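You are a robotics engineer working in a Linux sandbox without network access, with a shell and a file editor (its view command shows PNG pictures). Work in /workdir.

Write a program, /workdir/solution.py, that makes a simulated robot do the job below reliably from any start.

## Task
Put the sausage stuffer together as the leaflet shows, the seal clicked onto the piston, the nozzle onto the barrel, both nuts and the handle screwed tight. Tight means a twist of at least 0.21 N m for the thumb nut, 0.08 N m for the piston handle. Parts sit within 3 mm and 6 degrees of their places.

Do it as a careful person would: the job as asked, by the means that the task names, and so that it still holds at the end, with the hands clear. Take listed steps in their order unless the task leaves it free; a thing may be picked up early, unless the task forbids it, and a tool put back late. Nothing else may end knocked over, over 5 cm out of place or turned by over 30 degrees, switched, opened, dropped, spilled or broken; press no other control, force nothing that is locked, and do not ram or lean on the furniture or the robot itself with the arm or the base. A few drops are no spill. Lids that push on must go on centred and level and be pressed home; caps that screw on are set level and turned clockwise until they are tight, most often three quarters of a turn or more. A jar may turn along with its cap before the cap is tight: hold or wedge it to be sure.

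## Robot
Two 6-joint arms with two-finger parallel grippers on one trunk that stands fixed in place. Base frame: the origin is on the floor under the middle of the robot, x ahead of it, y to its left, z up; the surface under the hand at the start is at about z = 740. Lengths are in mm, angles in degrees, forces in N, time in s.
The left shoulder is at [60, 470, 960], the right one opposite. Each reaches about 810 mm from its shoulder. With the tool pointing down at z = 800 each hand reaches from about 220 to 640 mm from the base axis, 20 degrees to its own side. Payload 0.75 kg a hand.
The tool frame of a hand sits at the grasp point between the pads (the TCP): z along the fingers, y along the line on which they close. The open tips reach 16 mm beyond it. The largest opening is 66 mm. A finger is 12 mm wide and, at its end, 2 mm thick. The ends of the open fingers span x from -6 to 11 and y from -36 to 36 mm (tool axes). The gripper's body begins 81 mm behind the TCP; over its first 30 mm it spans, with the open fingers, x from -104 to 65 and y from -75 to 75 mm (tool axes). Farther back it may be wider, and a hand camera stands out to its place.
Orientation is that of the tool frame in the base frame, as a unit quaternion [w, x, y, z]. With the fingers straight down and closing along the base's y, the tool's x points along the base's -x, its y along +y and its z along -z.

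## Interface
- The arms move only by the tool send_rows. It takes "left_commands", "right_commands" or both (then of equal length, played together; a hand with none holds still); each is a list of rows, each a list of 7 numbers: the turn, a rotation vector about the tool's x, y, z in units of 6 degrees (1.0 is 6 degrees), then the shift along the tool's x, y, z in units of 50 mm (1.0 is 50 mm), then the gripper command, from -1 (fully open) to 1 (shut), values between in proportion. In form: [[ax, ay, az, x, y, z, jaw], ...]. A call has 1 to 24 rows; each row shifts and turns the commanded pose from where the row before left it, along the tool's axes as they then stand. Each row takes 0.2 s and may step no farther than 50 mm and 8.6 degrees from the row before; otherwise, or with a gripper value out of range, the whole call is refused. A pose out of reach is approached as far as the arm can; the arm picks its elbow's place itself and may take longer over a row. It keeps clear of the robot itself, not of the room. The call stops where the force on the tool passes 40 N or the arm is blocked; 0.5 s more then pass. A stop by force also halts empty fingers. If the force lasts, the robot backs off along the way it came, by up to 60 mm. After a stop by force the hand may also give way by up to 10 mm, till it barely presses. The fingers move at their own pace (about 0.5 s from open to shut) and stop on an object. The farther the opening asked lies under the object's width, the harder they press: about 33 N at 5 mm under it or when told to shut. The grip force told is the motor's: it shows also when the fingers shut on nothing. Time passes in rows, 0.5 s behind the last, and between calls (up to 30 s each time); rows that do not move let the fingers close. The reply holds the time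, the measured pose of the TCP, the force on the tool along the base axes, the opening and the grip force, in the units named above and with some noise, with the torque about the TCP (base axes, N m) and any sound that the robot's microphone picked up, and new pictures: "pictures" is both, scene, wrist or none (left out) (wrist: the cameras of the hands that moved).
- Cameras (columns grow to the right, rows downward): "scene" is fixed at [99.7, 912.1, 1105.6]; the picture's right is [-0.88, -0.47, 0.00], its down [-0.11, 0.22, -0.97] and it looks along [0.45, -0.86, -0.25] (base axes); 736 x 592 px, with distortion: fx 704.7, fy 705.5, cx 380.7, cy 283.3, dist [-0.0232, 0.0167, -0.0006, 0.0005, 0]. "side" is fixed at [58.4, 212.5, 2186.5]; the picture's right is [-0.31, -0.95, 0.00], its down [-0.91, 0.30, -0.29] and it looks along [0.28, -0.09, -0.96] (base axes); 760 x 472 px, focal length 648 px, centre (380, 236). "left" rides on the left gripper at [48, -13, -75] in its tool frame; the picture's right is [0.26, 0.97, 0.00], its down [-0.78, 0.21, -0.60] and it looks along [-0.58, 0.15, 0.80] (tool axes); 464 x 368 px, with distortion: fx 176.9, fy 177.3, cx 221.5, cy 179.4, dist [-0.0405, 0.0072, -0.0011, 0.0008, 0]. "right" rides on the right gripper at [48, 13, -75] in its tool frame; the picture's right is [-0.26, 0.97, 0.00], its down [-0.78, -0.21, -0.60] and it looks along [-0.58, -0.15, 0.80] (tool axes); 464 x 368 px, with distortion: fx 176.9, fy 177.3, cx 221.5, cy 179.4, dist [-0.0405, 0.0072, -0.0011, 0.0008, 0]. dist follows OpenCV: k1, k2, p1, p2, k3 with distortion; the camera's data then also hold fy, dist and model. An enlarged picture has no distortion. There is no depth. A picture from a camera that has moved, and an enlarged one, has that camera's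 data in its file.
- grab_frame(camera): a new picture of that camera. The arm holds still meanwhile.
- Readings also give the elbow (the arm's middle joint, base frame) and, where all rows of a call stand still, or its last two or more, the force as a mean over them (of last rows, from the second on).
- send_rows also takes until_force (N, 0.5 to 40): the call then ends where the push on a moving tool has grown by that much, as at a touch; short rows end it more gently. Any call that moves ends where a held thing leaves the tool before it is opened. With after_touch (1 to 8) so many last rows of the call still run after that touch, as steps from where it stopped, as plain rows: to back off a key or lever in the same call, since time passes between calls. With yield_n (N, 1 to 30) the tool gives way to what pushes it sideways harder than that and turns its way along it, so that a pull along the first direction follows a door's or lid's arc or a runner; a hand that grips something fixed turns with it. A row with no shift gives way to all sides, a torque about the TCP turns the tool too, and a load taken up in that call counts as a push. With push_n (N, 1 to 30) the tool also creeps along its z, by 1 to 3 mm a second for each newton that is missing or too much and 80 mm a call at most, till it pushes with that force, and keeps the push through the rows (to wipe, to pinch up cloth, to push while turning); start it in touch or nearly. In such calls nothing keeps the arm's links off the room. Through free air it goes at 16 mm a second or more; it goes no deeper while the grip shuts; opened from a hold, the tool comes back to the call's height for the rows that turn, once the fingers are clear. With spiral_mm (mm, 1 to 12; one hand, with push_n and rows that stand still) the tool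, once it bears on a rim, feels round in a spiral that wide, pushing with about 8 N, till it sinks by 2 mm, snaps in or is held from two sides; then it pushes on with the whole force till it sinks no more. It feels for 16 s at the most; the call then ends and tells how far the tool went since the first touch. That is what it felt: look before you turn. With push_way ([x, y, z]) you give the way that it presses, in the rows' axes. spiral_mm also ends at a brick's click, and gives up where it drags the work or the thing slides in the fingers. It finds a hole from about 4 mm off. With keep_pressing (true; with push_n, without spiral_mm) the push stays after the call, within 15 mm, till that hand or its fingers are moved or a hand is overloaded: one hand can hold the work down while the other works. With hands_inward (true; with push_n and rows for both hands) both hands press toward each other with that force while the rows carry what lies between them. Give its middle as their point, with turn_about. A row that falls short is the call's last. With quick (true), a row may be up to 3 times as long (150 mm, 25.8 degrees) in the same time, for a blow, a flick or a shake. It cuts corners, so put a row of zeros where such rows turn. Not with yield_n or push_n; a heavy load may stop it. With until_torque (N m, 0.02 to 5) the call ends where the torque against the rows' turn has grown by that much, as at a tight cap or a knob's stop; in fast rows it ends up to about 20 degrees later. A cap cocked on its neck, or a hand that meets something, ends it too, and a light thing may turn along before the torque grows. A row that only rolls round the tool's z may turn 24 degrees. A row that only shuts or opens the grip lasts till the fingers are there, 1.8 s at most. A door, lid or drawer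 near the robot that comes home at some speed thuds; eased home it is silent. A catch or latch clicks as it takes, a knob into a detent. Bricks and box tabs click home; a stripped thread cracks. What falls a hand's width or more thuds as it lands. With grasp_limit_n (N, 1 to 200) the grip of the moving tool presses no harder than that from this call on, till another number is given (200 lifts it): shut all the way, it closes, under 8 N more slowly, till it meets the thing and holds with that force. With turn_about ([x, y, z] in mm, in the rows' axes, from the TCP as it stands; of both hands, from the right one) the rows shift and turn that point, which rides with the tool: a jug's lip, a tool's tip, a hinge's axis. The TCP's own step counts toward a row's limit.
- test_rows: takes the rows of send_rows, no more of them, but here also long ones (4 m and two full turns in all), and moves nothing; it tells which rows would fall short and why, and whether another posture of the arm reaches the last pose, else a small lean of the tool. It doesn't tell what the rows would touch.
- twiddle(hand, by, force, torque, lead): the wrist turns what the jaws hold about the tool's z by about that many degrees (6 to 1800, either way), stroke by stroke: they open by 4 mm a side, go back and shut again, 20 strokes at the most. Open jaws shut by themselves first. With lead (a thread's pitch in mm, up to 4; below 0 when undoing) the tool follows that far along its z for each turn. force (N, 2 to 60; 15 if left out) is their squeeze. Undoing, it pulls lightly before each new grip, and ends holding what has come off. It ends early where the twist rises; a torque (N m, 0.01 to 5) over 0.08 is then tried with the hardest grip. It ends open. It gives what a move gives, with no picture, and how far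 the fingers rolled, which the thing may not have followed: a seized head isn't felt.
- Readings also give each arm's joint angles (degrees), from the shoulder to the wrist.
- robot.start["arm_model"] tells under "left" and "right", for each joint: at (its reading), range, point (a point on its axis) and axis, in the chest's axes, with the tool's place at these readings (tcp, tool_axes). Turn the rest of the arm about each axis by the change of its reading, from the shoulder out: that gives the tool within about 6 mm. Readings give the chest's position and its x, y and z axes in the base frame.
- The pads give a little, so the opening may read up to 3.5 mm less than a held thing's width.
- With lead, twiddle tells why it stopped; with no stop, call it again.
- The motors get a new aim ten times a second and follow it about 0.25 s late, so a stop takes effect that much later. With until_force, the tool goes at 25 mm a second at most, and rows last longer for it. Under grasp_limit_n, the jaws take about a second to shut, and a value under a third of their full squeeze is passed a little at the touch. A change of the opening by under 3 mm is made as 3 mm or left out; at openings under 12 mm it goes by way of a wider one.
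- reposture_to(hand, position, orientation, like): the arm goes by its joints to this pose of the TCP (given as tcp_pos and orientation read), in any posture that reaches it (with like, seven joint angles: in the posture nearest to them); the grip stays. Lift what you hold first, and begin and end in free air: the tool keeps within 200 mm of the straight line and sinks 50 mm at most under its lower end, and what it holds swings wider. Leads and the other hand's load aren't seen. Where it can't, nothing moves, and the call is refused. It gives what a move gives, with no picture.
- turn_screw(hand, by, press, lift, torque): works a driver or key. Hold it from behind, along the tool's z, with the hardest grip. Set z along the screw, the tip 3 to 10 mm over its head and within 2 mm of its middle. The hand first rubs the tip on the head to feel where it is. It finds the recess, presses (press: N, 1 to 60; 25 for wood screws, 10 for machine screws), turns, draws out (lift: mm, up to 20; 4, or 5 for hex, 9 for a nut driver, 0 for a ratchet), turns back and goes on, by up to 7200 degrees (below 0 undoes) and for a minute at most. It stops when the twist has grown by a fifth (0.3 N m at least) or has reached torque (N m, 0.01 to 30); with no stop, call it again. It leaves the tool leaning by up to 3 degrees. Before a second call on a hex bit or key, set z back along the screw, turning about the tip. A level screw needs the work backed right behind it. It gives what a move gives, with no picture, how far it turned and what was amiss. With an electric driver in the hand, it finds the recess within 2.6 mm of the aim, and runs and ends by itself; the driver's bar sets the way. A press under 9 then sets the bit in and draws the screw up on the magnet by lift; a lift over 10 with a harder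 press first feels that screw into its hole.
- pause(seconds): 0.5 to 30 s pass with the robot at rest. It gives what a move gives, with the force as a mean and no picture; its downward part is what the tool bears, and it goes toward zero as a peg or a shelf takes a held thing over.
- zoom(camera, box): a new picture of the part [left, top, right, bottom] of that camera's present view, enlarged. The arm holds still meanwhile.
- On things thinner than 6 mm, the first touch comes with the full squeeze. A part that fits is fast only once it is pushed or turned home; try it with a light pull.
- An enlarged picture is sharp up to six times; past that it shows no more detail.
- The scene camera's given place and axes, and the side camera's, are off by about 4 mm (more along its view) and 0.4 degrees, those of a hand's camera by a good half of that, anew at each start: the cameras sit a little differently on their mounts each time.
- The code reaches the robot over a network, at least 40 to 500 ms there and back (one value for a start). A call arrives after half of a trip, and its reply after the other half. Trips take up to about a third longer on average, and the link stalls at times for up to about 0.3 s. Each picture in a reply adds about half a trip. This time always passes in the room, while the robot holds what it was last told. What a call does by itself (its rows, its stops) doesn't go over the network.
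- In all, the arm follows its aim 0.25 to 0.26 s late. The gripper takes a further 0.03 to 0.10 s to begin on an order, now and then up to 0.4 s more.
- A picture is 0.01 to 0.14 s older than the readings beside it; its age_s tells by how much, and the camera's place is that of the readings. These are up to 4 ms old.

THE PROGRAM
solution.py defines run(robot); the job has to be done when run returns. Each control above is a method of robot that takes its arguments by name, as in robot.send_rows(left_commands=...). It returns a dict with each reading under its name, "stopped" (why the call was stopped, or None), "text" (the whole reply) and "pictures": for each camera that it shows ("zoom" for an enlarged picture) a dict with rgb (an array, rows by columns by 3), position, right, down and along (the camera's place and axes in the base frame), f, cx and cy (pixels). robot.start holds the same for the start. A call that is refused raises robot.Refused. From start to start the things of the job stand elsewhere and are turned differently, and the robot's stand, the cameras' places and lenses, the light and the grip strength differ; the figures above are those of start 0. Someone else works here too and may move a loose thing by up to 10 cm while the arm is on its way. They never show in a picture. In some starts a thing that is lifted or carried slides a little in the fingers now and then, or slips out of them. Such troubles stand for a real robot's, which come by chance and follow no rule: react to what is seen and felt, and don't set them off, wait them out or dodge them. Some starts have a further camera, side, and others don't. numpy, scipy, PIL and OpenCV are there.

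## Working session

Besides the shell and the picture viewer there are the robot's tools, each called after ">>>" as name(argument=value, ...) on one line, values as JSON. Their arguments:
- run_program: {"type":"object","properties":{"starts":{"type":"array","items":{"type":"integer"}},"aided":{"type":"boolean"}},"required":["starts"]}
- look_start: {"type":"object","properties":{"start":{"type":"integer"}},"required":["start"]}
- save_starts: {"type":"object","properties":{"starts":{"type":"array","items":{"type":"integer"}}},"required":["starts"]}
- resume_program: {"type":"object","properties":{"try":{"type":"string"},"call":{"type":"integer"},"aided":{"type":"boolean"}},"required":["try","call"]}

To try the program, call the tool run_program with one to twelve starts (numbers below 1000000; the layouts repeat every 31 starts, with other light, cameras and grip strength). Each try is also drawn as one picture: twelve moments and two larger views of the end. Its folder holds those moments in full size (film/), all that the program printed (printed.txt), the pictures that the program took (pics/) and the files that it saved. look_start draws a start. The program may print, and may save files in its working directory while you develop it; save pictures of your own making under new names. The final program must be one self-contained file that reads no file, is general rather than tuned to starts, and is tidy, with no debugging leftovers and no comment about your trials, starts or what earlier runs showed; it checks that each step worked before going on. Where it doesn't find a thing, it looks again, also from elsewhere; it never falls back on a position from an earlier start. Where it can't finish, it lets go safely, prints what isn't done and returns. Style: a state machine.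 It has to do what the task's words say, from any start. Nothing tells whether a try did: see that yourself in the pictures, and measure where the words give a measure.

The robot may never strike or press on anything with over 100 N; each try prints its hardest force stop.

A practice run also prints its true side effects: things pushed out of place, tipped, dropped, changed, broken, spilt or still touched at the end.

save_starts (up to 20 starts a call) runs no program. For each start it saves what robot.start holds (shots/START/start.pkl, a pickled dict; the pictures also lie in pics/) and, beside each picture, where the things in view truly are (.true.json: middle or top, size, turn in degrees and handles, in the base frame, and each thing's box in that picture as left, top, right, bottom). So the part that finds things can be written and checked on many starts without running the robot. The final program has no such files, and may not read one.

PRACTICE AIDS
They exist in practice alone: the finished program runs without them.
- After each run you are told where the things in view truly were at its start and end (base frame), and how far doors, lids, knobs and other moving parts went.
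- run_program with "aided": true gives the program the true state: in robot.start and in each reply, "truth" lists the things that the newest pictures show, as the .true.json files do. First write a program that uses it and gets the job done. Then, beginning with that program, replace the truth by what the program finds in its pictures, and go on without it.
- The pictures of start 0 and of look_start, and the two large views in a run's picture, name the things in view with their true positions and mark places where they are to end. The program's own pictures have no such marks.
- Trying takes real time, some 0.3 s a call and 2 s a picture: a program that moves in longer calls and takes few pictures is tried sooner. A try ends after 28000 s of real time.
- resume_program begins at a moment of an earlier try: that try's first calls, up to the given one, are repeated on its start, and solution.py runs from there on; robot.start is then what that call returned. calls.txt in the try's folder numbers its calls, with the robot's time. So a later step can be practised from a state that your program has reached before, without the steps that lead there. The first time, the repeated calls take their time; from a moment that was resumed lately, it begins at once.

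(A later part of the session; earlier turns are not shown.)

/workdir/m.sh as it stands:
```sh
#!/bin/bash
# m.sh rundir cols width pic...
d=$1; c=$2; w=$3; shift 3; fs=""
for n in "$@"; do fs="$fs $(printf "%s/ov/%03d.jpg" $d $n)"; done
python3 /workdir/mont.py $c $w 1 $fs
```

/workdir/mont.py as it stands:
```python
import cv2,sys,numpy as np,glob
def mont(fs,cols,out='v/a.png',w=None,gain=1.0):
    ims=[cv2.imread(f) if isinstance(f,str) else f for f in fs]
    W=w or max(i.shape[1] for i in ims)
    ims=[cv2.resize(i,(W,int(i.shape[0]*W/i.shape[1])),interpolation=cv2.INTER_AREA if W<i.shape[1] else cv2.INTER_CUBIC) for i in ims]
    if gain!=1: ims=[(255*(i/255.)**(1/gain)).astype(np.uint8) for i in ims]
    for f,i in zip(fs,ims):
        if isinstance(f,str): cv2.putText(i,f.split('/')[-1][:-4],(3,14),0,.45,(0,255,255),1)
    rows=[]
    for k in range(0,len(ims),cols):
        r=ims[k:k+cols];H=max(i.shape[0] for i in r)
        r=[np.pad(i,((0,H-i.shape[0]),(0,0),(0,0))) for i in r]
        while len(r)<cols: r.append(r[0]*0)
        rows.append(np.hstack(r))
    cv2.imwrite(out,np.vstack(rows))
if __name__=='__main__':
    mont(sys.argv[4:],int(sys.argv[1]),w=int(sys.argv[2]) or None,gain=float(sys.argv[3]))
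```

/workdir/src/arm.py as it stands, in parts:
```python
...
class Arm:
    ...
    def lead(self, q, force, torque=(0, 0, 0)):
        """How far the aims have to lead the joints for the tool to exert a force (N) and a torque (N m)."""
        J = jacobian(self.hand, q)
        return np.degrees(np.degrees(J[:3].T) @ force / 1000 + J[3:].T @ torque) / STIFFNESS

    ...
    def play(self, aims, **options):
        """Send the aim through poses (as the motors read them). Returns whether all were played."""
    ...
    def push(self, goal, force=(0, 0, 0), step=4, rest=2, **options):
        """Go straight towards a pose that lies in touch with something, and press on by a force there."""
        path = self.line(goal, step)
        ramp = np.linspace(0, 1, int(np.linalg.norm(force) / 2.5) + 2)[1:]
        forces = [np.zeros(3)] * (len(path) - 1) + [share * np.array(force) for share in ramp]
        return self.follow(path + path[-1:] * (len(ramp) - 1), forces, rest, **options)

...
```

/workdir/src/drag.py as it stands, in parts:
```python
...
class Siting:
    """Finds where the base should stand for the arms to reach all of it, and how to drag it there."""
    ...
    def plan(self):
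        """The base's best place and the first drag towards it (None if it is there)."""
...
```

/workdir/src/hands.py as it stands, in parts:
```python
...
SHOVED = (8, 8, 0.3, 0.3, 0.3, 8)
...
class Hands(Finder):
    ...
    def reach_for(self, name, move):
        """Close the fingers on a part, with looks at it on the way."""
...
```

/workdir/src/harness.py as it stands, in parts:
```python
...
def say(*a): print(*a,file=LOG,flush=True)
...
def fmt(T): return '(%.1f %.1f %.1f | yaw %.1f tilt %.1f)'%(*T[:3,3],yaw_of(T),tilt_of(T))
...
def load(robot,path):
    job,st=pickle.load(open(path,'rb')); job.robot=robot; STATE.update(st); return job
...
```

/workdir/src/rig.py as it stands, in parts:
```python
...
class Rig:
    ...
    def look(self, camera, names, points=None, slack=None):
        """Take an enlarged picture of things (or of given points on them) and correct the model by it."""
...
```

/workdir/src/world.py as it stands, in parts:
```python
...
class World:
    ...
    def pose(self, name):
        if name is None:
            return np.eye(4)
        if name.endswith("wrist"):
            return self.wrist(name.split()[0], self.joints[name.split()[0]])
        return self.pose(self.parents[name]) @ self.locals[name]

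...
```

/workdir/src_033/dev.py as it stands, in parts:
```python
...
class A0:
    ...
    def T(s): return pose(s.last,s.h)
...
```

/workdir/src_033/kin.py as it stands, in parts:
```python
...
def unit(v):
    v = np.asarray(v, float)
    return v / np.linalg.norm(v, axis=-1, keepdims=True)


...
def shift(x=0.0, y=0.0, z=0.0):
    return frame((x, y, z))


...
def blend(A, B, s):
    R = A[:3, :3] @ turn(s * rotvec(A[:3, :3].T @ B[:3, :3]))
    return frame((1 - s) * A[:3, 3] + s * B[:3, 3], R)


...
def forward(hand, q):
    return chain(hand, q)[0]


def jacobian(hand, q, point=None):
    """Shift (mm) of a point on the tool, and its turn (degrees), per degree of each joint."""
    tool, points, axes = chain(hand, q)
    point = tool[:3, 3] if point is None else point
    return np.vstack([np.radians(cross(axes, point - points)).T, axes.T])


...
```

```bash
cd /workdir && grep -v '^  pic' runs/035_start2/log.txt | cut -c1-260
```

```text
SAVED 0 at call 0
STATE SURVEY clock 0 real 0
  facing 179.0
  facing 205.0
  facing -1.0
SAVED 31 at call 31
STATE BASE clock 48 real 80
 REACH base left cost 0.1 lean 50 (435.1 -33.2 740.0 | yaw -167.8 tilt 0.1) to (402.7 -38.0 740.0 | yaw -146.5 tilt 0.0) call 31
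  gripped tool (413.7 39.0 806.2 | yaw 13.1 tilt 130.0) open 15.9 F [-1.4  3.   1.1] M [-0.11 -0.06 -0.15] call 43
  call 44 send_rows None left hand out of reach, approached as far as the arm can: row 9 (row 9: the arm would meet the robot's body; short by 5.0 mm and 2.0 degrees)
 DRAGGED (419.7 -31.6 740.0 | yaw -158.0 tilt 0.0) planned (402.7 -38.0 740.0 | yaw -146.5 tilt 0.0)
SAVED 49 at call 49
STATE BASE clock 84 real 128
 REACH base right cost 0.0 lean 50 (419.7 -31.6 740.0 | yaw -158.0 tilt 0.0) to (400.5 -49.1 740.0 | yaw -173.6 tilt 0.0) call 49
  gripped tool (443.3 -99.1 806.2 | yaw -23.1 tilt 130.1) open 15.6 F [-4.3 -3.   3. ] M [-0.02 -0.01  0.05] call 61
 DRAGGED (400.0 -51.0 740.0 | yaw -174.4 tilt 0.1) planned (400.5 -49.1 740.0 | yaw -173.6 tilt 0.0)
SAVED 67 at call 67
STATE BASE clock 116 real 177
SAVED 67 at call 67
STATE BARREL clock 116 real 178
 REACH barrel left cost 0.4 lean 15 (419.2 363.6 744.0 | yaw 178.4 tilt 0.1) to (400.0 -51.0 759.0 | yaw -174.4 tilt 0.1) call 67
  gripped tool (450.2 388.1 843.0 | yaw 133.2 tilt 164.9) open 3.3 F [0.4 0.1 3.9] M [0.04 0.08 0.02] call 78
  lined up sd[0.4 0.4 0.5 0.1 0.1 0.2] barrel h 36.7 (0.2 0.3 36.7 | yaw -0.0 tilt 0.4) F [ 3.7 -4.7 -2.1] open 3.3 call 98
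  push(27, 2) barrel h 26.1 (0.3 -0.4 26.1 | yaw 0.0 tilt 0.1) F [-0.7  1.  -2.4] open 3.3 call 99
  push(-1, 3) barrel h 0.5 (0.1 -0.2 0.5 | yaw 0.1 tilt 0.1) F [-0.3 -0.3  6. ] open 3.3 call 101
 SEATED barrel True [0.6 0.8] (-0.3 -0.4 19.2 | yaw -0.7 tilt 0.1)
SAVED 107 at call 107
STATE NOZZLE clock 171 real 276
 REACH nozzle left cost 1.0 lean 0 (329.9 229.8 764.1 | yaw 178.8 tilt 0.1) to (345.1 -54.8 781.2 | yaw -175.1 tilt 15.0) call 107
  gripped tool (285.5 229.5 769.3 | yaw 178.6 tilt 179.7) open 17.4 F [ 0.6 -0.5 -0. ] M [-0.03 -0.02 -0.03] call 120
  lined up sd[0.3 0.4 0.3 1.7 0.2 0.2] nozzle h 22.0 (22.0 0.2 0.4 | yaw -0.1 tilt 0.0) F [-2.1  4.2  0.9] open 17.4 call 135
  push(13, 2) nozzle h 12.6 (12.6 -0.0 0.2 | yaw 0.1 tilt 0.2) F [-3.5  4.4  1.2] open 17.4 call 136
  push(0, 5, 1.0) nozzle h 5.4 (5.4 1.5 -0.6 | yaw -0.3 tilt 0.7) F [-7.5  3.5  2.6] open 17.1 call 138
  push(0, 10, 2.0) nozzle h 4.3 (4.3 1.3 -0.8 | yaw -0.4 tilt 0.3) F [-9.  -4.2  1.6] open 17.1 call 139
  push(0, 13, 2.6) nozzle h 3.9 (3.9 0.8 -0.5 | yaw -0.4 tilt 0.3) F [-12.1  -2.4  -1.7] open 17.1 call 140
  push(0, 16, 3.2) nozzle h 3.4 (3.4 1.3 -1.5 | yaw -0.3 tilt 0.2) F [-17.7   3.7   3. ] open 17.1 call 141
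  call 142 send_rows None heard: snap
  push(0, 19, 3.8000000000000003) nozzle h -0.3 (-0.3 1.2 -0.3 | yaw -0.2 tilt 0.1) F [-17.3  -3.    0.1] open 17.1 call 142
 SEATED nozzle False [5.1 2. ] (55.7 5.1 22.3 | yaw 1.9 tilt 0.5)
TROUBLE NOZZLE Trouble('the nozzle is not in its seat') call 150
   at run > go > fit_nozzle > leave
SAVED 150 at call 150
STATE RECOVER clock 228 real 384
SAVED 162 at call 162
STATE NOZZLE clock 240 real 408
 REACH nozzle right cost 0.2 lean 1 (345.2 -56.2 781.4 | yaw -173.9 tilt 0.6) to (344.8 -54.8 781.0 | yaw -174.3 tilt 0.3) call 162
  gripped tool (300.5 -60.2 786.2 | yaw -174.0 tilt 178.5) open 17.1 F [0.6 0.7 2.8] M [-0.02 -0.06 -0.02] call 174
  call 177 send_rows stopped in row 6 (right hand): the arm was blocked; the commanded pose is now the measured one stopped in row 6 (right hand): the arm was blocked; the commanded pose is now the measured one
TROUBLE NOZZLE Trouble('the right arm was stopped on its way: stopped in row 6 (right hand): the arm was blocked; the commanded pose is now the measured one') call 177
   at run > go > fit_nozzle > bring > arrive > go_near > go > travel
SAVED 177 at call 177
STATE RECOVER clock 263 real 442
END done ['barrel'] clock 263 real 442
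```

```bash
cd /workdir && cat src/kin.py | sed -n 60,205p; cat src/route.py
```

```text
def rx(deg):
    c, s = math.cos(math.radians(deg)), math.sin(math.radians(deg))
    return np.array([[1, 0, 0, 0], [0, c, -s, 0], [0, s, c, 0], [0, 0, 0, 1.0]])


def ry(deg):
    c, s = math.cos(math.radians(deg)), math.sin(math.radians(deg))
    return np.array([[c, 0, s, 0], [0, 1, 0, 0], [-s, 0, c, 0], [0, 0, 0, 1.0]])


def rz(deg):
    c, s = math.cos(math.radians(deg)), math.sin(math.radians(deg))
    return np.array([[c, -s, 0, 0], [s, c, 0, 0], [0, 0, 1, 0], [0, 0, 0, 1.0]])


def inv(T):
    return frame(-T[:3, :3].T @ T[:3, 3], T[:3, :3].T)


def apply(T, points):
    return np.asarray(points, float) @ T[:3, :3].T + T[:3, 3]


def blend(A, B, s):
    R = A[:3, :3] @ turn(s * rotvec(A[:3, :3].T @ B[:3, :3]))
    return frame((1 - s) * A[:3, 3] + s * B[:3, 3], R)


def gap(A, B):
    """Distance (mm) and angle (degrees) between two frames."""
    return (float(np.linalg.norm(A[:3, 3] - B[:3, 3])),
            float(np.linalg.norm(rotvec(A[:3, :3].T @ B[:3, :3]))))


def twist(d):
    """Frame of a small shift (mm) and turn (degrees)."""
    return frame(d[:3], turn(d[3:]))


def untwist(T):
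    return np.r_[T[:3, 3], rotvec(T)]


def carry(L):
    """Matrix that takes a small twist of a frame to that of the frame L fixed in it."""
    Rt, A = L[:3, :3].T, np.zeros((6, 6))
    A[:3, :3] = A[3:, 3:] = Rt
    A[:3, 3:] = Rt @ np.radians(cross(np.eye(3), L[:3, 3])).T
    return A


def about(point, R):
    """The rotation R about a point."""
    return frame(point) @ frame(R=R) @ frame(-np.asarray(point, float))


def swing(a, b):
    """The smallest rotation that takes the direction a to b."""
    axis = cross(unit(a), unit(b))
    sine = np.linalg.norm(axis)
    return turn(axis / max(sine, 1e-9) * np.degrees(np.arctan2(sine, unit(a) @ unit(b))))


def yaw_of(T):
    return bearing(T[:3, 0])


def tilt_of(T):
    return float(np.degrees(np.arccos(np.clip(T[2, 2], -1, 1))))


# -------------------------------------------------------------- kinematics

SIDE = {"left": 1.0, "right": -1.0}
OTHER = {"left": "right", "right": "left"}
UPPER_ARM = np.array([59.55, 0.0, 300.0])
FOREARM = 300.0
WRIST_TO_TCP = 199.7
JOINT_LOW = np.array([-175.0, -104.0, 2.0, -175.0, -105.0, -175.0])
JOINT_HIGH = np.array([175.0, 70.0, 178.0, 175.0, 126.0, 175.0])


def shoulder(hand):
    return np.array([60.0, 470.0 * SIDE[hand], 960.0])


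def chain(hand, q):
    """Tool frame, and a point and the axis of every joint, at the angles q."""
    s = -SIDE[hand]
    waist = frame(shoulder(hand)) @ rz(s * q[0])
    elbow = waist @ ry(q[1]) @ frame(UPPER_ARM) @ ry(q[2] - 90)
    wrist = elbow @ shift(FOREARM) @ rx(s * q[3]) @ ry(q[4])
    tool = wrist @ rx(s * q[5]) @ shift(WRIST_TO_TCP) @ ry(90)
    points = [waist[:3, 3]] * 2 + [elbow[:3, 3]] + [wrist[:3, 3]] * 3
    axes = [s * UP, waist[:3, 1], waist[:3, 1], s * elbow[:3, 0], wrist[:3, 1], s * wrist[:3, 0]]
    return tool, np.array(points), np.array(axes)


def forward(hand, q):
    return chain(hand, q)[0]


def jacobian(hand, q, point=None):
    """Shift (mm) of a point on the tool, and its turn (degrees), per degree of each joint."""
    tool, points, axes = chain(hand, q)
    point = tool[:3, 3] if point is None else point
    return np.vstack([np.radians(cross(axes, point - points)).T, axes.T])


def inverses(hand, T):
    """Elbow-up joint angles for an array of tool frames; not a number where out of reach."""
    w = T[..., :3, 3] - WRIST_TO_TCP * T[..., :3, 2] - shoulder(hand)
    a, d = np.linalg.norm(UPPER_ARM), np.linalg.norm(w, axis=-1)
    d = np.where((d > 60) & (d < a + FOREARM - 0.5), d, np.nan)
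    crank = math.atan2(UPPER_ARM[0], UPPER_ARM[2])
    waist = np.arctan2(w[..., 1], w[..., 0])
    upper = np.arccos(w[..., 2] / d) - np.arccos((a * a + d * d - FOREARM ** 2) / (2 * a * d)) - crank
    elbow = np.arccos((d * d - a * a - FOREARM ** 2) / (2 * a * FOREARM)) + crank
    x, y, z = T[..., 0, :3], T[..., 1, :3], T[..., 2, :3]
    c, s, dip = np.cos(waist)[..., None], np.sin(waist)[..., None], (upper + elbow)[..., None]
    outward, across = c * x + s * y, c * y - s * x
    along, normal = np.sin(dip) * outward + np.cos(dip) * z, np.sin(dip) * z - np.cos(dip) * outward
    roll, pitch = np.arctan2(across[..., 2], -normal[..., 2]), np.arccos(np.clip(along[..., 2], -1, 1))
    spin, sign = np.arctan2(along[..., 1], -along[..., 0]), -SIDE[hand]
    return np.degrees(np.stack([sign * waist, upper, elbow, sign * roll, pitch, sign * spin], -1))


def inverse(hand, T, near=None):
    """The joint angles for a tool frame (nearest to `near`), or None if it is out of reach."""
    q = inverses(hand, T)
    if np.isnan(q).any():
        return None
    if near is None:
        return q
    return min((q, flipped(q)), key=lambda c: abs(c[3] - near[3]) + abs(c[4] - near[4]))


def flipped(q):
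    """The other wrist posture with the same tool frame."""
    return np.array([*q[:3], wrap(q[3] + 180), -q[4], wrap(q[5] + 180)])


def tool_frame(p, camera_side, lean=0.0):
    """Tool at p, fingers down, its x (the camera's side) towards the bearing `camera_side`.
    With `lean` the gripper's body leans over to the camera's side (below 0: away from it)."""
    return frame(p) @ rz(camera_side) @ ry(lean) @ rx(180)
from room import *

# ------------------------------------------------------ postures and routes

WORKING_LOW = np.array([-75, -75, 27, -120, 16, -158])
WORKING_HIGH = np.array([125, 66, 160, 120, 118, 158])


def strain(q):
    """A cost that grows as postures near the limits within which the arm works well, and is endless beyond."""
    _, _, elbow, roll, pitch, spin = np.moveaxis(q, -1, 0)
    over = np.array([(50 - elbow) / 12, (elbow - 135) / 20, (abs(roll) - 60) / 40, (40 - pitch) / 14,
                     (pitch - 100) / 10, (abs(spin) - 70) / 60])
    return np.where(((q > WORKING_LOW) & (q < WORKING_HIGH)).all(-1), (np.maximum(over, 0) ** 2).sum(0), np.inf)


def lifted(hand, q, rise):
    """The posture with the tool that much higher, drawn in towards the shoulder as far as needed."""
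    T = forward(hand, q)
    inward = heading(bearing(shoulder(hand) - T[:3, 3]))
    for back in range(0, 260, 20):
        high = inverse(hand, frame(rise * UP + back * inward) @ T, q)
        if high is not None and high[2] > min(q[2], 35) - 1:
            return high if high[4] < JOINT_HIGH[4] - 4 and abs(high - q)[3:].max() < 120 else None
    return None


def between(hand, a, b):
    """Postures from a to b, some 25 mm apart, with the tool's tilt changing evenly."""
    A, B = forward(hand, a), forward(hand, b)
    count = int(max(abs(b - a) / [3, 3, 4, 6, 6, 7])) + 1
    path = []
    for s in np.arange(1, count + 1) / count:
        q = a + s * (b - a)
        T = forward(hand, q)
        up = T[:3, :3] @ ((1 - s) * A[2, :3] + s * B[2, :3])
        level = inverse(hand, about(apply(T, (0, 0, -WRIST_TO_TCP)), swing(up, UP)) @ T, q)
        path.append((q, level))
    steps = np.diff([a] + [q if level is None else level for q, level in path], axis=0)
    even = abs(steps).max() < 14 and all(level is not None and 12 < level[4] < 122 and abs(level).max() < 170
                                         for _, level in path)
    return [level if even else q for q, level in path]


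def route(room, start, goal, opening, load=()):
    """A joint path that keeps clear of everything, or None."""
    hand, known = room.hand, {}

    def clearance(q):
        key = tuple(q.round(2))
        if key not in known:
            known[key] = room.clearance(q, opening, load)
        return known[key]

    def free(path, margin):
        for q in sorted(path, key=lambda q: hash(q[1])):
            T = forward(hand, q)
            if clearance(q) < min(margin, *[spare - 2.5 + 0.15 * gap(T, end)[0] for end, spare in ends]):
                return False
        return True

    ends = [(forward(hand, q), clearance(q)) for q in (start, goal)]
    for margin, patience in ((28, 25), (12, 90)):
        firsts, lasts = [(0, start)], [(0, goal)]
        for rise in (40, 90, 150, 220, 300):
            for found, q in ((firsts, start), (lasts, goal)):
                high = lifted(hand, q, rise)
                if high is not None and free(between(hand, q, high), margin):
                    found.append((rise, high))
        options = [(up + down, [a, b]) for up, a in firsts for down, b in lasts]
        for share in (0.5, 0.0, 1.0):
            for fold in (100, 135):
                via = start + share * (goal - start)
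                via[1:5] = 65 - fold, fold, 0, 100
                options += [(cost + 600, [a, via, b]) for cost, (a, b) in options[:len(firsts) * len(lasts)]]
        for _, vias in sorted(options, key=lambda option: option[0])[:patience]:
            stops = [start, *vias, goal]
            legs = [between(hand, a, b) for a, b in zip(stops, stops[1:]) if a is not b]
            if all(free(leg, margin) for leg in legs):
                return [q for leg in legs for q in leg]
    return None


def viewpoints(hand, target, ranges, slants):
    """Tool frames from which the hand's camera sees a point; `slants` pairs its elevation with the tool's lean."""
    home, found = bearing(shoulder(hand) - target), []
    for distance in ranges:
        for side in home + np.arange(-100, 101, 25):
            for height, lean in slants:
                T = tool_frame((0, 0, 0), side - 10 * SIDE[hand], lean)
                eye = apply(frame(target) @ rz(side) @ ry(-height), (distance, 0, 0))
                found.append(frame(eye - (T @ CAMERA_MOUNT[hand])[:3, 3]) @ T)
    return np.array(found)[strain(inverses(hand, np.array(found))) < 3]
```

```bash
cd /workdir && awk '/push\(0, 19/,/TROUBLE/' runs/035_start2/log.txt | cut -c1-260; ls runs/035_start2 | head -30; sed -n 44,50p runs/035_start0/calls.txt | cut -c1-600
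```

```text
  push(0, 19, 3.8000000000000003) nozzle h -0.3 (-0.3 1.2 -0.3 | yaw -0.2 tilt 0.1) F [-17.3  -3.    0.1] open 17.1 call 142
  pic 76 left f=232: nozzle 1.18 n109 s1.1 w3 -0.3 -0.4 -0.5 0.1 -0.8 0.7
  pic 77 scene f=3926: barrel 0.67 n136 s2.2 w8 -0.6 0.1 1.2 0.0 -0.1 -1.1; nozzle 0.68 n145 s1.6 w3 -0.5 -9.0 -2.3 -0.2 0.1 -0.0
  pic 78 left f=320: barrel 0.50 n44 s0.2 w2 0.1 -0.1 -0.0 -0.0 0.0 0.1; nozzle 1.09 n66 s0.7 w1 0.1 -0.0 -0.2 0.2 -0.0 0.0
  pic 79 left f=195: barrel 0.48 n204 s1.2 w1 -0.5 0.6 -0.6 -0.0 -0.0 -0.3; nozzle 1.25 n80 s0.9 w4 -0.4 -0.0 -1.9 -0.1 0.2 -0.0
  pic 80 scene f=3009: barrel 0.84 n446 s1.7 w2 0.0 -2.3 -1.0 -0.0 0.0 -0.2; nozzle 0.65 n172 s1.7 w3 -0.5 -6.0 -2.1 0.5 1.0 -0.1
 SEATED nozzle False [5.1 2. ] (55.7 5.1 22.3 | yaw 1.9 tilt 0.5)
TROUBLE NOZZLE Trouble('the nozzle is not in its seat') call 150
calls.txt
film
film.png
log.txt
ov
pics
printed.txt
solution.py
state_0.pkl
state_107.pkl
state_150.pkl
state_162.pkl
state_177.pkl
state_31.pkl
state_49.pkl
state_67.pkl
44 73.3 s send_rows
45 74.3 s send_rows
46 75.0 s send_rows
47 77.5 s send_rows
48 78.7 s send_rows
49 79.6 s send_rows
50 79.7 s zoom
```

```bash
cd /workdir && ./m.sh runs/035_start2 3 600 75 76 77 78 79 80; awk '/lined up sd.*nozzle/,/push\(0, 19/' runs/035_start2/log.txt | cut -c1-260; grep -B8 'lined up sd.*nozzle' runs/035_start2/log.txt | cut -c1-260
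```

```text
  lined up sd[0.3 0.4 0.3 1.7 0.2 0.2] nozzle h 22.0 (22.0 0.2 0.4 | yaw -0.1 tilt 0.0) F [-2.1  4.2  0.9] open 17.4 call 135
  push(13, 2) nozzle h 12.6 (12.6 -0.0 0.2 | yaw 0.1 tilt 0.2) F [-3.5  4.4  1.2] open 17.4 call 136
  pic 75 left f=231: nozzle 1.19 n114 s0.2 w3 -0.2 -0.1 -0.1 0.1 -0.1 0.1
  push(0, 5, 1.0) nozzle h 5.4 (5.4 1.5 -0.6 | yaw -0.3 tilt 0.7) F [-7.5  3.5  2.6] open 17.1 call 138
  push(0, 10, 2.0) nozzle h 4.3 (4.3 1.3 -0.8 | yaw -0.4 tilt 0.3) F [-9.  -4.2  1.6] open 17.1 call 139
  push(0, 13, 2.6) nozzle h 3.9 (3.9 0.8 -0.5 | yaw -0.4 tilt 0.3) F [-12.1  -2.4  -1.7] open 17.1 call 140
  push(0, 16, 3.2) nozzle h 3.4 (3.4 1.3 -1.5 | yaw -0.3 tilt 0.2) F [-17.7   3.7   3. ] open 17.1 call 141
  call 142 send_rows None heard: snap
  push(0, 19, 3.8000000000000003) nozzle h -0.3 (-0.3 1.2 -0.3 | yaw -0.2 tilt 0.1) F [-17.3  -3.    0.1] open 17.1 call 142
  pic 67 left f=233: nozzle 1.14 n114 s0.4 w7 0.1 0.1 0.8 -0.1 0.2 -0.3
  pic 68 left f=233: nozzle 1.16 n115 s0.3 w3 -0.0 0.0 0.0 0.2 -0.2 0.0
  pic 69 left f=423: barrel 1.09 n189 s0.5 w3 -0.1 -0.3 0.1 0.0 -0.0 0.0
  pic 70 left f=232: nozzle 1.18 n115 s0.2 w3 -0.0 0.0 0.1 0.1 0.0 0.0
  pic 71 scene f=3961: barrel 0.73 n328 s2.0 w1 -0.1 -1.0 -0.6 -0.0 0.1 0.5; nozzle 0.59 n175 s1.7 w4 0.1 -6.4 -2.2 1.3 0.3 -0.3
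  pic 72 left f=315: barrel 0.78 n113 s1.1 w1 0.4 0.4 0.0 0.1 -0.0 0.2; nozzle 1.07 n58 s0.7 w1 0.2 -0.1 0.1 0.1 -0.0 0.1
  pic 73 scene f=3994: barrel 0.75 n331 s1.2 w1 -0.0 -0.2 -0.1 -0.0 -0.0 0.2; nozzle 0.61 n160 s1.7 w2 -0.6 -6.6 -2.0 1.7 -0.0 0.1
  pic 74 left f=314: barrel 0.88 n110 s0.8 w1 0.2 0.2 0.4 0.0 -0.0 0.1; nozzle 1.00 n65 s0.8 w1 0.1 -0.1 -0.2 0.1 -0.0 0.1
  lined up sd[0.3 0.4 0.3 1.7 0.2 0.2] nozzle h 22.0 (22.0 0.2 0.4 | yaw -0.1 tilt 0.0) F [-2.1  4.2  0.9] open 17.4 call 135
```

View /workdir/v/a.png

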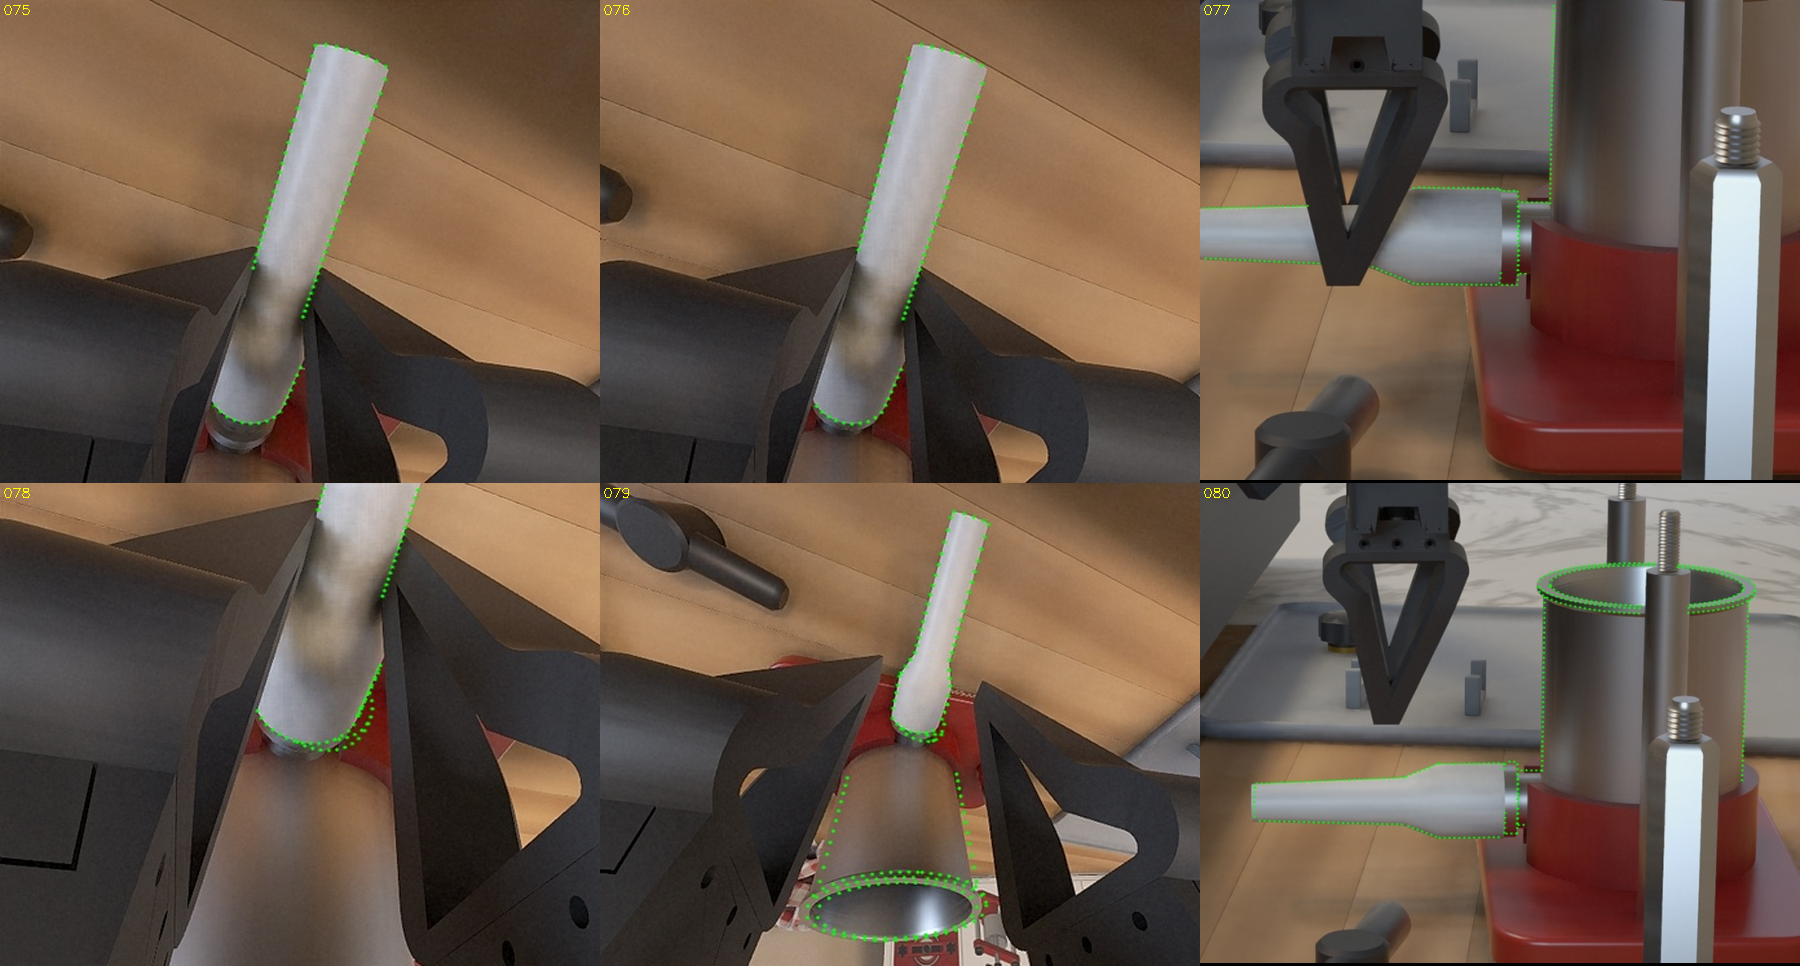

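```bash
cd /workdir && cat > solution.py <<'E'
import sys; sys.path.insert(0,'/workdir/src')
from harness import *
def run(robot):
    job=load(robot,'/workdir/runs/035_start0/state_35.pkl'); W=job.world
    _,goal,drag=Siting(W).plan()
    hand=drag.move.hand; arm=job.arms[hand]; post=shift(y=drag.post)
    job.reach_for('base',drag.move)
    d=unit((drag.move.way[-1]@post-W.pose('base')@post)[:3,3]); say('dir',d)
    P=arm.pose
    for f in (4,8,11,13,15,17,19,22,25):
        ok=arm.push(P,f*d)
        say(f,ok,np.round(arm.pose[:3,3]-P[:3,3],1),'lag',np.round(arm.lag,1),'aimgap',np.round(gap(arm.aim,forward(hand,arm.q)),1),'F',arm.force,'M',arm.torque,'open',arm.opening)
        if not ok or np.linalg.norm(arm.pose[:3,3]-P[:3,3])>25: break
    job.look('scene',['base'],slack=SHOVED); say(fmt(W.pose('base')))
    say(job.reply['text'])
E
```

```text
(no output)
```

>>> resume_program(try="035_start0", call=35)

```text
start 0: the program ran to its end; ended at 93 s after 20 calls; force stops 0; side effects: sp base is still touched; picture: runs/036_start0/film.png
truly, at the start (base frame, mm): stuffer base middle [444.0, -3.0, 826.0], turned 101.0 degrees; stuffer barrel middle [538.0, 398.0, 799.0], turned -94.0 degrees; stuffer piston middle [511.0, -388.0, 836.0], turned -87.0 degrees; guide bridge middle [409.0, -332.0, 751.0], turned -87.0 degrees; sausage nozzle middle [408.0, 272.0, 764.0], turned -94.0 degrees; piston seal middle [492.0, -255.0, 750.0], turned -122.0 degrees; thumb nut middle [444.0, 362.0, 754.0], turned -37.0 degrees; thumb nut middle [316.0, -336.0, 754.0], turned 141.0 degrees; piston handle middle [302.0, -153.0, 755.0], turned 72.0 degrees; parts tray middle [424.0, -331.0, 745.0], turned -87.0 degrees; parts tray middle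 [471.0, 343.0, 752.0], turned -94.0 degrees; oregano shaker middle [695.0, -251.0, 786.0], turned -90.0 degrees
truly, at the end (base frame, mm): stuffer base middle [443.0, -4.0, 826.0], turned 101.0 degrees; stuffer barrel middle [538.0, 398.0, 799.0], turned -94.0 degrees; stuffer piston middle [511.0, -388.0, 836.0], turned -87.0 degrees; guide bridge middle [409.0, -332.0, 751.0], turned -87.0 degrees; sausage nozzle middle [408.0, 272.0, 764.0], turned -94.0 degrees; piston seal middle [492.0, -255.0, 750.0], turned -122.0 degrees; thumb nut middle [444.0, 362.0, 754.0], turned -37.0 degrees; thumb nut middle [316.0, -336.0, 754.0], turned 141.0 degrees; piston handle middle [302.0, -153.0, 755.0], turned 72.0 degrees; parts tray middle [471.0, 343.0, 752.0], turned -94.0 degrees; parts tray middle [424.0, -331.0, 745.0], turned -87.0 degrees; checked napkin middle [761.0, -49.0, 764.0], its own corners [[666.0, -63.0, 741.0], [717.0, 34.0, 740.0], [800.0, 21.0, 741.0], [788.0, -180.0, 743.0]], 24% lying open; leaflet middle [767.0, 308.0, 873.0], turned -87.0 degrees; oregano shaker middle [695.0, -251.0, 786.0], turned -90.0 degrees
```

```bash
cd /workdir && cat runs/036*/log.txt | cut -c1-260
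```

```text
 REACH base left cost 0.5 lean 50 (450.4 -4.8 740.0 | yaw 10.8 tilt 0.1) to (415.8 -57.8 740.0 | yaw 45.7 tilt 0.0) call 35
  pic 44 left f=247: base 0.81 n506 s1.6 w9 1.1 0.6 1.3 -0.5 0.0 -0.2
  pic 45 left f=243: base 0.83 n484 s0.6 w2 0.0 -0.2 0.4 -0.1 -0.0 -0.1
  pic 46 left f=252: base 0.84 n450 s1.2 w1 -0.3 -0.1 -0.2 -0.0 -0.1 -0.0
  gripped tool (432.9 70.8 805.7 | yaw -3.8 tilt 130.0) open 15.6 F [-4.5  3.9  3.1] M [ 0.03  0.13 -0.03] call 46
dir [-0.71 -0.7   0.  ]
4 True [-0.1  0.2 -0. ] lag [ 1.4 -0.3  0.1 -0.5 -0.8  0.4] aimgap [16.   2.2] F [-0.82  4.49  2.42] M [0.14 0.05 0.03] open 15.6
8 True [-0.2  0.4 -0. ] lag [ 2.8 -0.3 -0.2 -0.1 -1.3  0.1] aimgap [31.6  3.9] F [2.64 8.57 3.29] M [ 0.05 -0.07 -0.07] open 15.6
11 True [-0.2  0.5 -0.1] lag [ 3.9  0.3 -0.7 -0.  -1.9 -0.3] aimgap [43.9  5.6] F [-0.17 13.88  7.29] M [ 0.23 -0.1   0.25] open 15.6
13 True [-0.3  0.5 -0.2] lag [ 4.7 -0.4 -0.7 -0.4 -2.   0.1] aimgap [52.6  6.6] F [ 2.12 15.83  3.47] M [ 0.31 -0.1   0.24] open 15.6
15 True [-0.5  0.7 -0.1] lag [ 5.6  0.3 -0.9 -0.6 -2.3  0.1] aimgap [62.   7.8] F [ 1.47 18.58  7.57] M [0.18 0.01 0.09] open 15.6
17 True [-0.5  0.8 -0.1] lag [ 5.9  0.2 -0.9 -0.7 -2.9  0.2] aimgap [66.9  8.5] F [ 2.55 21.27  8.57] M [ 0.15 -0.06  0.07] open 15.6
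19 True [-0.6  0.7 -0.2] lag [ 6.5 -0.3 -1.2 -0.5 -3.   0.2] aimgap [73.8  9.2] F [ 3.04 21.37  4.43] M [ 0.37 -0.12  0.27] open 15.6
  call 54 send_rows stopped in row 12 (left hand): the arm was blocked; the commanded pose is now the measured one stopped in row 12 (left hand): the arm was blocked; the commanded pose is now the measured one
22 False [-0.2 -0.7 -0.1] lag [0. 0. 0. 0. 0. 0.] aimgap [0. 0.] F [ 2.68 23.93  8.99] M [0.14 0.04 0.15] open 15.6
  pic 47 scene f=2181: base 0.77 n733 s2.0 w1 0.3 -2.5 -0.7 0.0 -0.1 0.2
(452.3 -3.8 740.0 | yaw 10.9 tilt 0.1)
clock: 92.5
left_tcp_pos: [436.7, 79.0, 805.9]
left_orientation: [-0.002, 0.902, -0.028, 0.431]
left_contact_force: [-0.8, -1.7, 0.4]
left_mean force: [2.68, 23.93, 8.99]
left_ft_torque: [0.14, 0.04, 0.15]
left_opening: 15.6
left_gripper_force: 33.4
left_joint angles: [60.3, 40.4, 0.0, 96.3, -78.4, 42.8, -61.7]
left_elbow: [179.1, 262.0, 1149.9]
right_tcp_pos: [308.0, -421.9, 1066.5]
right_orientation: [-0.011, -0.105, 0.994, -0.015]
right_contact_force: [-0.6, 0.9, 0.1]
right_mean force: [-0.26, -0.84, -0.67]
right_ft_torque: [0.01, -0.01, -0.03]
right_opening: 66.0
right_gripper_force: 0.1
right_joint angles: [12.2, -19.1, 0.0, 108.5, -1.5, 92.1, 0.1]
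right_elbow: [19.0, -479.1, 1263.1]
left joints allow a turn about the tool's z of: [110.0, -230.0]
chest position: [-0.1, -0.2, 960.1]
chest axes: [[1.0, -0.0001, 0.0], [0.0001, 1.0, 0.0], [0.0, 0.0, 1.0]]
stops so far: 1
stopped in row 12 (left hand): the arm was blocked; the commanded pose is now the measured one
```

```bash
cd /workdir && cat > t16.py <<'E'
import sys; sys.path.insert(0,'src')
from job import *
np.set_printoptions(precision=2,suppress=True)
q=np.array([60.3,40.4,96.3,-78.4,42.8,-61.7]); J=jacobian('left',q)
def tau(F,M): return np.degrees(J[:3].T)@np.array(F)/1000+J[3:].T@np.array(M)
for lag,F,M,f in [([1.4,-.3,.1,-.5,-.8,.4],[-.82,4.49,2.42],[.14,.05,.03],4),([3.9,.3,-.7,0,-1.9,-.3],[-.17,13.88,7.29],[.23,-.1,.25],11),([4.7,-.4,-.7,-.4,-2,.1],[2.12,15.83,3.47],[.31,-.1,.24],13),([5.9,.2,-.9,-.7,-2.9,.2],[2.55,21.27,8.57],[.15,-.06,.07],17),([6.5,-.3,-1.2,-.5,-3,.2],[3.04,21.37,4.43],[.37,-.12,.27],19)]:
    print('read',-tau(F,M),'K lag',np.radians(lag)*STIFFNESS,'cmd',tau(f*np.array([-.71,-.7,0]),[0,0,0]))
print(forward('left',q)[:3,3]); print(np.degrees(J[:3]))
E
python3 t16.py
```

```text
read [ 1.4   0.46 -0.93 -0.16 -0.97  0.09] K lag [ 2.15 -1.15  0.21 -0.49 -0.84  0.14] cmd [ 2.16 -0.16 -0.35  0.01 -0.67 -0.  ]
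read [ 5.4   1.82 -2.24 -0.37 -3.27  0.02] K lag [ 5.99  1.15 -1.47  0.   -1.99 -0.1 ] cmd [ 5.95 -0.43 -0.97  0.02 -1.84 -0.  ]
read [ 7.02 -0.35 -3.59 -0.66 -3.49  0.09] K lag [ 7.22 -1.54 -1.47 -0.39 -2.09  0.03] cmd [ 7.03 -0.51 -1.14  0.02 -2.18 -0.  ]
read [ 9.07  1.76 -3.56 -0.5  -4.63  0.07] K lag [ 9.06  0.77 -1.88 -0.68 -3.04  0.07] cmd [ 9.2  -0.67 -1.5   0.03 -2.85 -0.  ]
read [ 9.5  -0.55 -4.86 -0.88 -4.64  0.12] K lag [ 9.98 -1.15 -2.51 -0.49 -3.14  0.07] cmd [10.28 -0.75 -1.67  0.03 -3.19 -0.  ]
[436.15  78.81 806.19]
[[-391.19  -76.21 -170.28  -71.62   67.95   -0.  ]
 [-376.15  133.61  298.53   70.51  170.57    0.  ]
 [   0.   -526.17 -286.38  -91.15   78.54   -0.  ]]
```

```bash
cd /workdir && cat > solution.py <<'E'
import sys; sys.path.insert(0,'/workdir/src')
from harness import *
def run(robot):
    job=load(robot,'/workdir/runs/035_start0/state_35.pkl'); W=job.world
    _,goal,drag=Siting(W).plan()
    hand=drag.move.hand; arm=job.arms[hand]; post=shift(y=drag.post)
    job.reach_for('base',drag.move)
    q0=arm.q.copy(); data=[]
    rng=np.random.default_rng(1)
    for k in range(30):
        F=rng.normal(size=3)*[4.5,4.5,3]; F[2]-=2
        aim=forward(hand,q0+arm.sag+arm.lead(q0,F))
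        ok=arm.play([blend(arm.aim,aim,.5),aim,aim,aim,aim,aim])
        J=jacobian(hand,arm.q); tau=-(np.degrees(J[:3].T)@arm.force/1000+J[3:].T@arm.torque)
        data.append((arm.lag,tau,arm.q,F,arm.force,arm.torque))
        say(np.round(F,1),'read',np.round(-arm.force,1),np.round(-arm.torque,2),'dq',np.round(arm.q-q0,1))
    pickle.dump(data,open('k.pkl','wb'))
    L=np.array([d[0] for d in data]); T=np.array([d[1] for d in data])
    for j in range(6):
        p=np.polyfit(np.radians(L[:,j]),T[:,j],1); say(j,p,np.std(np.polyval(p,np.radians(L[:,j]))-T[:,j]),np.std(T[:,j]))
    say(np.round(np.linalg.lstsq(np.c_[np.radians(L),np.ones(len(L))],T,rcond=None)[0].T,1))
E
```

```text
(no output)
```

>>> resume_program(try="035_start0", call=35)

```text
start 0: the program ran to its end; ended at 129 s after 42 calls; force stops 0; side effects: sp base is still touched; picture: runs/037_start0/film.png
truly, at the start (base frame, mm): stuffer base middle [444.0, -3.0, 826.0], turned 101.0 degrees; stuffer barrel middle [538.0, 398.0, 799.0], turned -94.0 degrees; stuffer piston middle [511.0, -388.0, 836.0], turned -87.0 degrees; guide bridge middle [409.0, -332.0, 751.0], turned -87.0 degrees; sausage nozzle middle [408.0, 272.0, 764.0], turned -94.0 degrees; piston seal middle [492.0, -255.0, 750.0], turned -122.0 degrees; thumb nut middle [444.0, 362.0, 754.0], turned -37.0 degrees; thumb nut middle [316.0, -336.0, 754.0], turned 141.0 degrees; piston handle middle [302.0, -153.0, 755.0], turned 72.0 degrees; parts tray middle [424.0, -331.0, 745.0], turned -87.0 degrees; parts tray middle [471.0, 343.0, 752.0], turned -94.0 degrees; oregano shaker middle [695.0, -251.0, 786.0], turned -90.0 degrees
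truly, at the end (base frame, mm): stuffer base middle [444.0, -3.0, 826.0], turned 101.0 degrees; stuffer barrel middle [538.0, 398.0, 799.0], turned -94.0 degrees; stuffer piston middle [511.0, -388.0, 836.0], turned -87.0 degrees; guide bridge middle [409.0, -332.0, 751.0], turned -87.0 degrees; sausage nozzle middle [408.0, 272.0, 764.0], turned -94.0 degrees; piston seal middle [492.0, -255.0, 750.0], turned -122.0 degrees; thumb nut middle [444.0, 362.0, 754.0], turned -37.0 degrees; thumb nut middle [316.0, -336.0, 754.0], turned 141.0 degrees; piston handle middle [302.0, -153.0, 755.0], turned 72.0 degrees; parts tray middle [471.0, 343.0, 752.0], turned -94.0 degrees; parts tray middle [424.0, -331.0, 745.0], turned -87.0 degrees; checked napkin middle [761.0, -49.0, 764.0], its own corners [[666.0, -63.0, 741.0], [717.0, 34.0, 740.0], [800.0, 21.0, 741.0], [788.0, -180.0, 743.0]], 24% lying open; leaflet middle [767.0, 308.0, 873.0], turned -87.0 degrees; oregano shaker middle [695.0, -251.0, 786.0], turned -90.0 degrees
```

```bash
cd /workdir && cat runs/037*/log.txt | cut -c1-260
```

```text
 REACH base left cost 0.5 lean 50 (450.4 -4.8 740.0 | yaw 10.8 tilt 0.1) to (415.8 -57.8 740.0 | yaw 45.7 tilt 0.0) call 35
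  pic 44 left f=246: base 0.82 n499 s1.6 w9 1.0 0.9 1.5 -0.5 -0.0 -0.2
  pic 45 left f=242: base 0.84 n479 s0.7 w2 0.1 -0.5 0.2 -0.1 -0.0 -0.1
  pic 46 left f=249: base 0.85 n442 s0.9 w1 -0.2 -0.1 0.0 -0.0 -0.1 0.0
  gripped tool (432.1 70.5 806.7 | yaw -3.6 tilt 130.2) open 15.6 F [-4.8  4.6  3.7] M [ 0.06 -0.06 -0.02] call 47
[ 1.6  3.7 -1. ] read [-0.4  4.8 -0.4] [ 0.11 -0.03  0.1 ] dq [ 0.1  0.1 -0.1 -0.   0.3  0.1]
[-5.9  4.1 -0.7] read [-6.1  5.  -3.6] [-0.07  0.08 -0.2 ] dq [ 0.  -0.  -0.   0.1  0.1 -0.1]
[-2.4  2.6 -0.9] read [-3.3  3.4 -1.3] [ 0.02 -0.03  0.05] dq [-0.  -0.1  0.1 -0.  -0.   0. ]
[ 1.3  0.1 -0.4] read [ 1.3 -0.2  1.2] [-0.06 -0.05 -0.21] dq [-0.  -0.  -0.2  0.6  0.  -0.5]
[-3.3 -0.7 -3.4] read [-1.9 -1.5 -6.1] [-0.08  0.05 -0.29] dq [-0.  -0.  -0.1  0.6  0.1 -0.4]
[ 2.7  0.2 -2.9] read [ 3.4 -0.1 -3.7] [-0.03 -0.11 -0.13] dq [-0.  -0.   0.  -0.  -0.   0.3]
[-3.5 -1.2 -2. ] read [-3.9  0.4 -3.6] [-0.13  0.09 -0.24] dq [ 0.  -0.   0.1  0.1  0.1  0.2]
[-1.2  5.8  1. ] read [-1.9  7.2 -0.1] [ 0.02 -0.06 -0.  ] dq [-0.  -0.1  0.1 -0.1 -0.1  0.2]
[-12.2  -8.5  -2.5] read [ -7.1 -11.2  -6.5] [-0.24  0.16 -0.24] dq [-0.1 -0.1  0.4 -0.5 -0.2  0.7]
[-1.9  1.  -1.3] read [-2.4  1.8 -2. ] [-0.    0.04 -0.22] dq [-0.  -0.  -0.   0.2 -0.  -0.1]
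[ 9.5 -5.  -3.1] read [11.  -7.9 -2.3] [-0.16 -0.04 -0.13] dq [-0.   0.  -0.   0.1 -0.1  0.1]
[ 9.2  2.9 -0. ] read [7.6 3.1 2.2] [ 0.14 -0.13 -0.  ] dq [-0.   0.  -0.1  0.2 -0.1  0.1]
[-2.3 -7.4 -1.5] read [  2.9 -13.7  -3.7] [-0.17  0.04 -0.04] dq [-0.1 -0.1 -0.   0.5 -0.2 -0.2]
[ 0.5 -5.5 -4. ] read [  5.3 -10.6  -6.7] [-0.03 -0.01 -0.06] dq [-0.1 -0.1 -0.1  0.6 -0.2 -0.2]
[-0.3 -4.3 -2.3] read [ 4.8 -8.6 -6.2] [-0.08  0.01 -0.33] dq [-0.1 -0.1 -0.1  0.6 -0.2 -0.2]
[ 0.4  0.2 -3.5] read [ 1.  -0.6 -4.3] [0.05 0.09 0.01] dq [-0.   0.  -0.1  0.3  0.1  0. ]
[ 2.7  4.  -1. ] read [ 0.8  6.1 -0.2] [ 0.09 -0.16 -0.07] dq [-0.   0.  -0.1  0.3  0.1 -0. ]
[-3.7  3.3 -3.5] read [-5.6  6.4 -3.5] [ 0.06 -0.05 -0.13] dq [-0.  -0.1  0.1 -0.1 -0.   0.3]
[ 4.  -4.8  0.7] read [ 4.3 -6.2  3.5] [-0.15 -0.05 -0.04] dq [-0.   0.  -0.2  0.6  0.  -0.2]
[-0.1 -5.6 -2.9] read [ 3.3 -8.5 -4.2] [-0.18 -0.13 -0.15] dq [-0.1 -0.   0.   0.2 -0.1  0.4]
[ 0.2  1.2 -4.9] read [ 0.5  2.  -7.4] [-0.02  0.01 -0.28] dq [-0.  -0.1  0.2 -0.5 -0.1  0.7]
[-5.   0.9 -3.4] read [-5.3  2.1 -4.1] [-0.09  0.08 -0.21] dq [-0.  -0.1  0.1 -0.1 -0.   0.1]
[ 1.1  3.4 -6.9] read [-3.6  7.6 -6.6] [-0.    0.17 -0.24] dq [-0.1 -0.1  0.1 -0.1 -0.1 -0. ]
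[ 1.1  5.5 -2.9] read [-3.3  9.6 -2.4] [ 0.16  0.07 -0.06] dq [-0.  -0.   0.1 -0.1 -0.1 -0. ]
[-3.6  3.4 -1.2] read [-8.4  7.6 -0.1] [ 0.06  0.05 -0.03] dq [-0.  -0.1  0.   0.2  0.  -0.2]
[ 4.  -1.6 -6.4] read [-0.1  0.8 -3.5] [-0.08 -0.01 -0.03] dq [-0.  -0.   0.   0.1 -0.1 -0.1]
[-0.5 -2.   0.3] read [ 0.6 -3.3  1.8] [ 0.07 -0.06 -0.01] dq [ 0.   0.  -0.1  0.3  0.1  0.1]
[ 0.9 -7.3 -5.6] read [ 2.8 -9.7 -5.8] [-0.12  0.09 -0.14] dq [-0.1 -0.1  0.   0.3 -0.2 -0.1]
[ 4.   3.1 -3.9] read [ 0.4  6.2 -2.9] [ 0.09 -0.   -0.11] dq [-0.  -0.  -0.   0.2 -0.   0.2]
[-0.   2.  -0.6] read [-3.1  4.7  1.5] [ 0.15  0.04 -0.1 ] dq [-0.  -0.   0.   0.2 -0.   0.2]
0 [80.66  0.13] 0.24561771766891224 2.1697410081216133
1 [294.53   0.37] 0.6316056726425856 1.6930072247491172
2 [222.77  -0.29] 0.5910809452359266 2.432539394548256
3 [56.5   0.09] 0.2966339818033855 0.6741632063892395
4 [91.36  0.06] 0.29960267390649076 1.1833078023052348
5 [ 0.53 -0.06] 0.07831906883432238 0.0783571906744332
[[ 68.6  -6.1 -24.2  28.5 -23.2  56.2   0.2]
 [ 17.  231.6  71.  -29.6  11.1 -58.9   0.2]
 [ -3.4  21.6 125.   88.9  29.3  29.8   0.1]
 [ -0.2  -1.4  30.6  39.3  -1.2  23.3   0. ]
 [-27.1 -78.3  36.1  30.2  16.7   7.1  -0.2]
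 [ -2.8  -9.8  -5.8   9.5  -8.    8.5  -0. ]]
```

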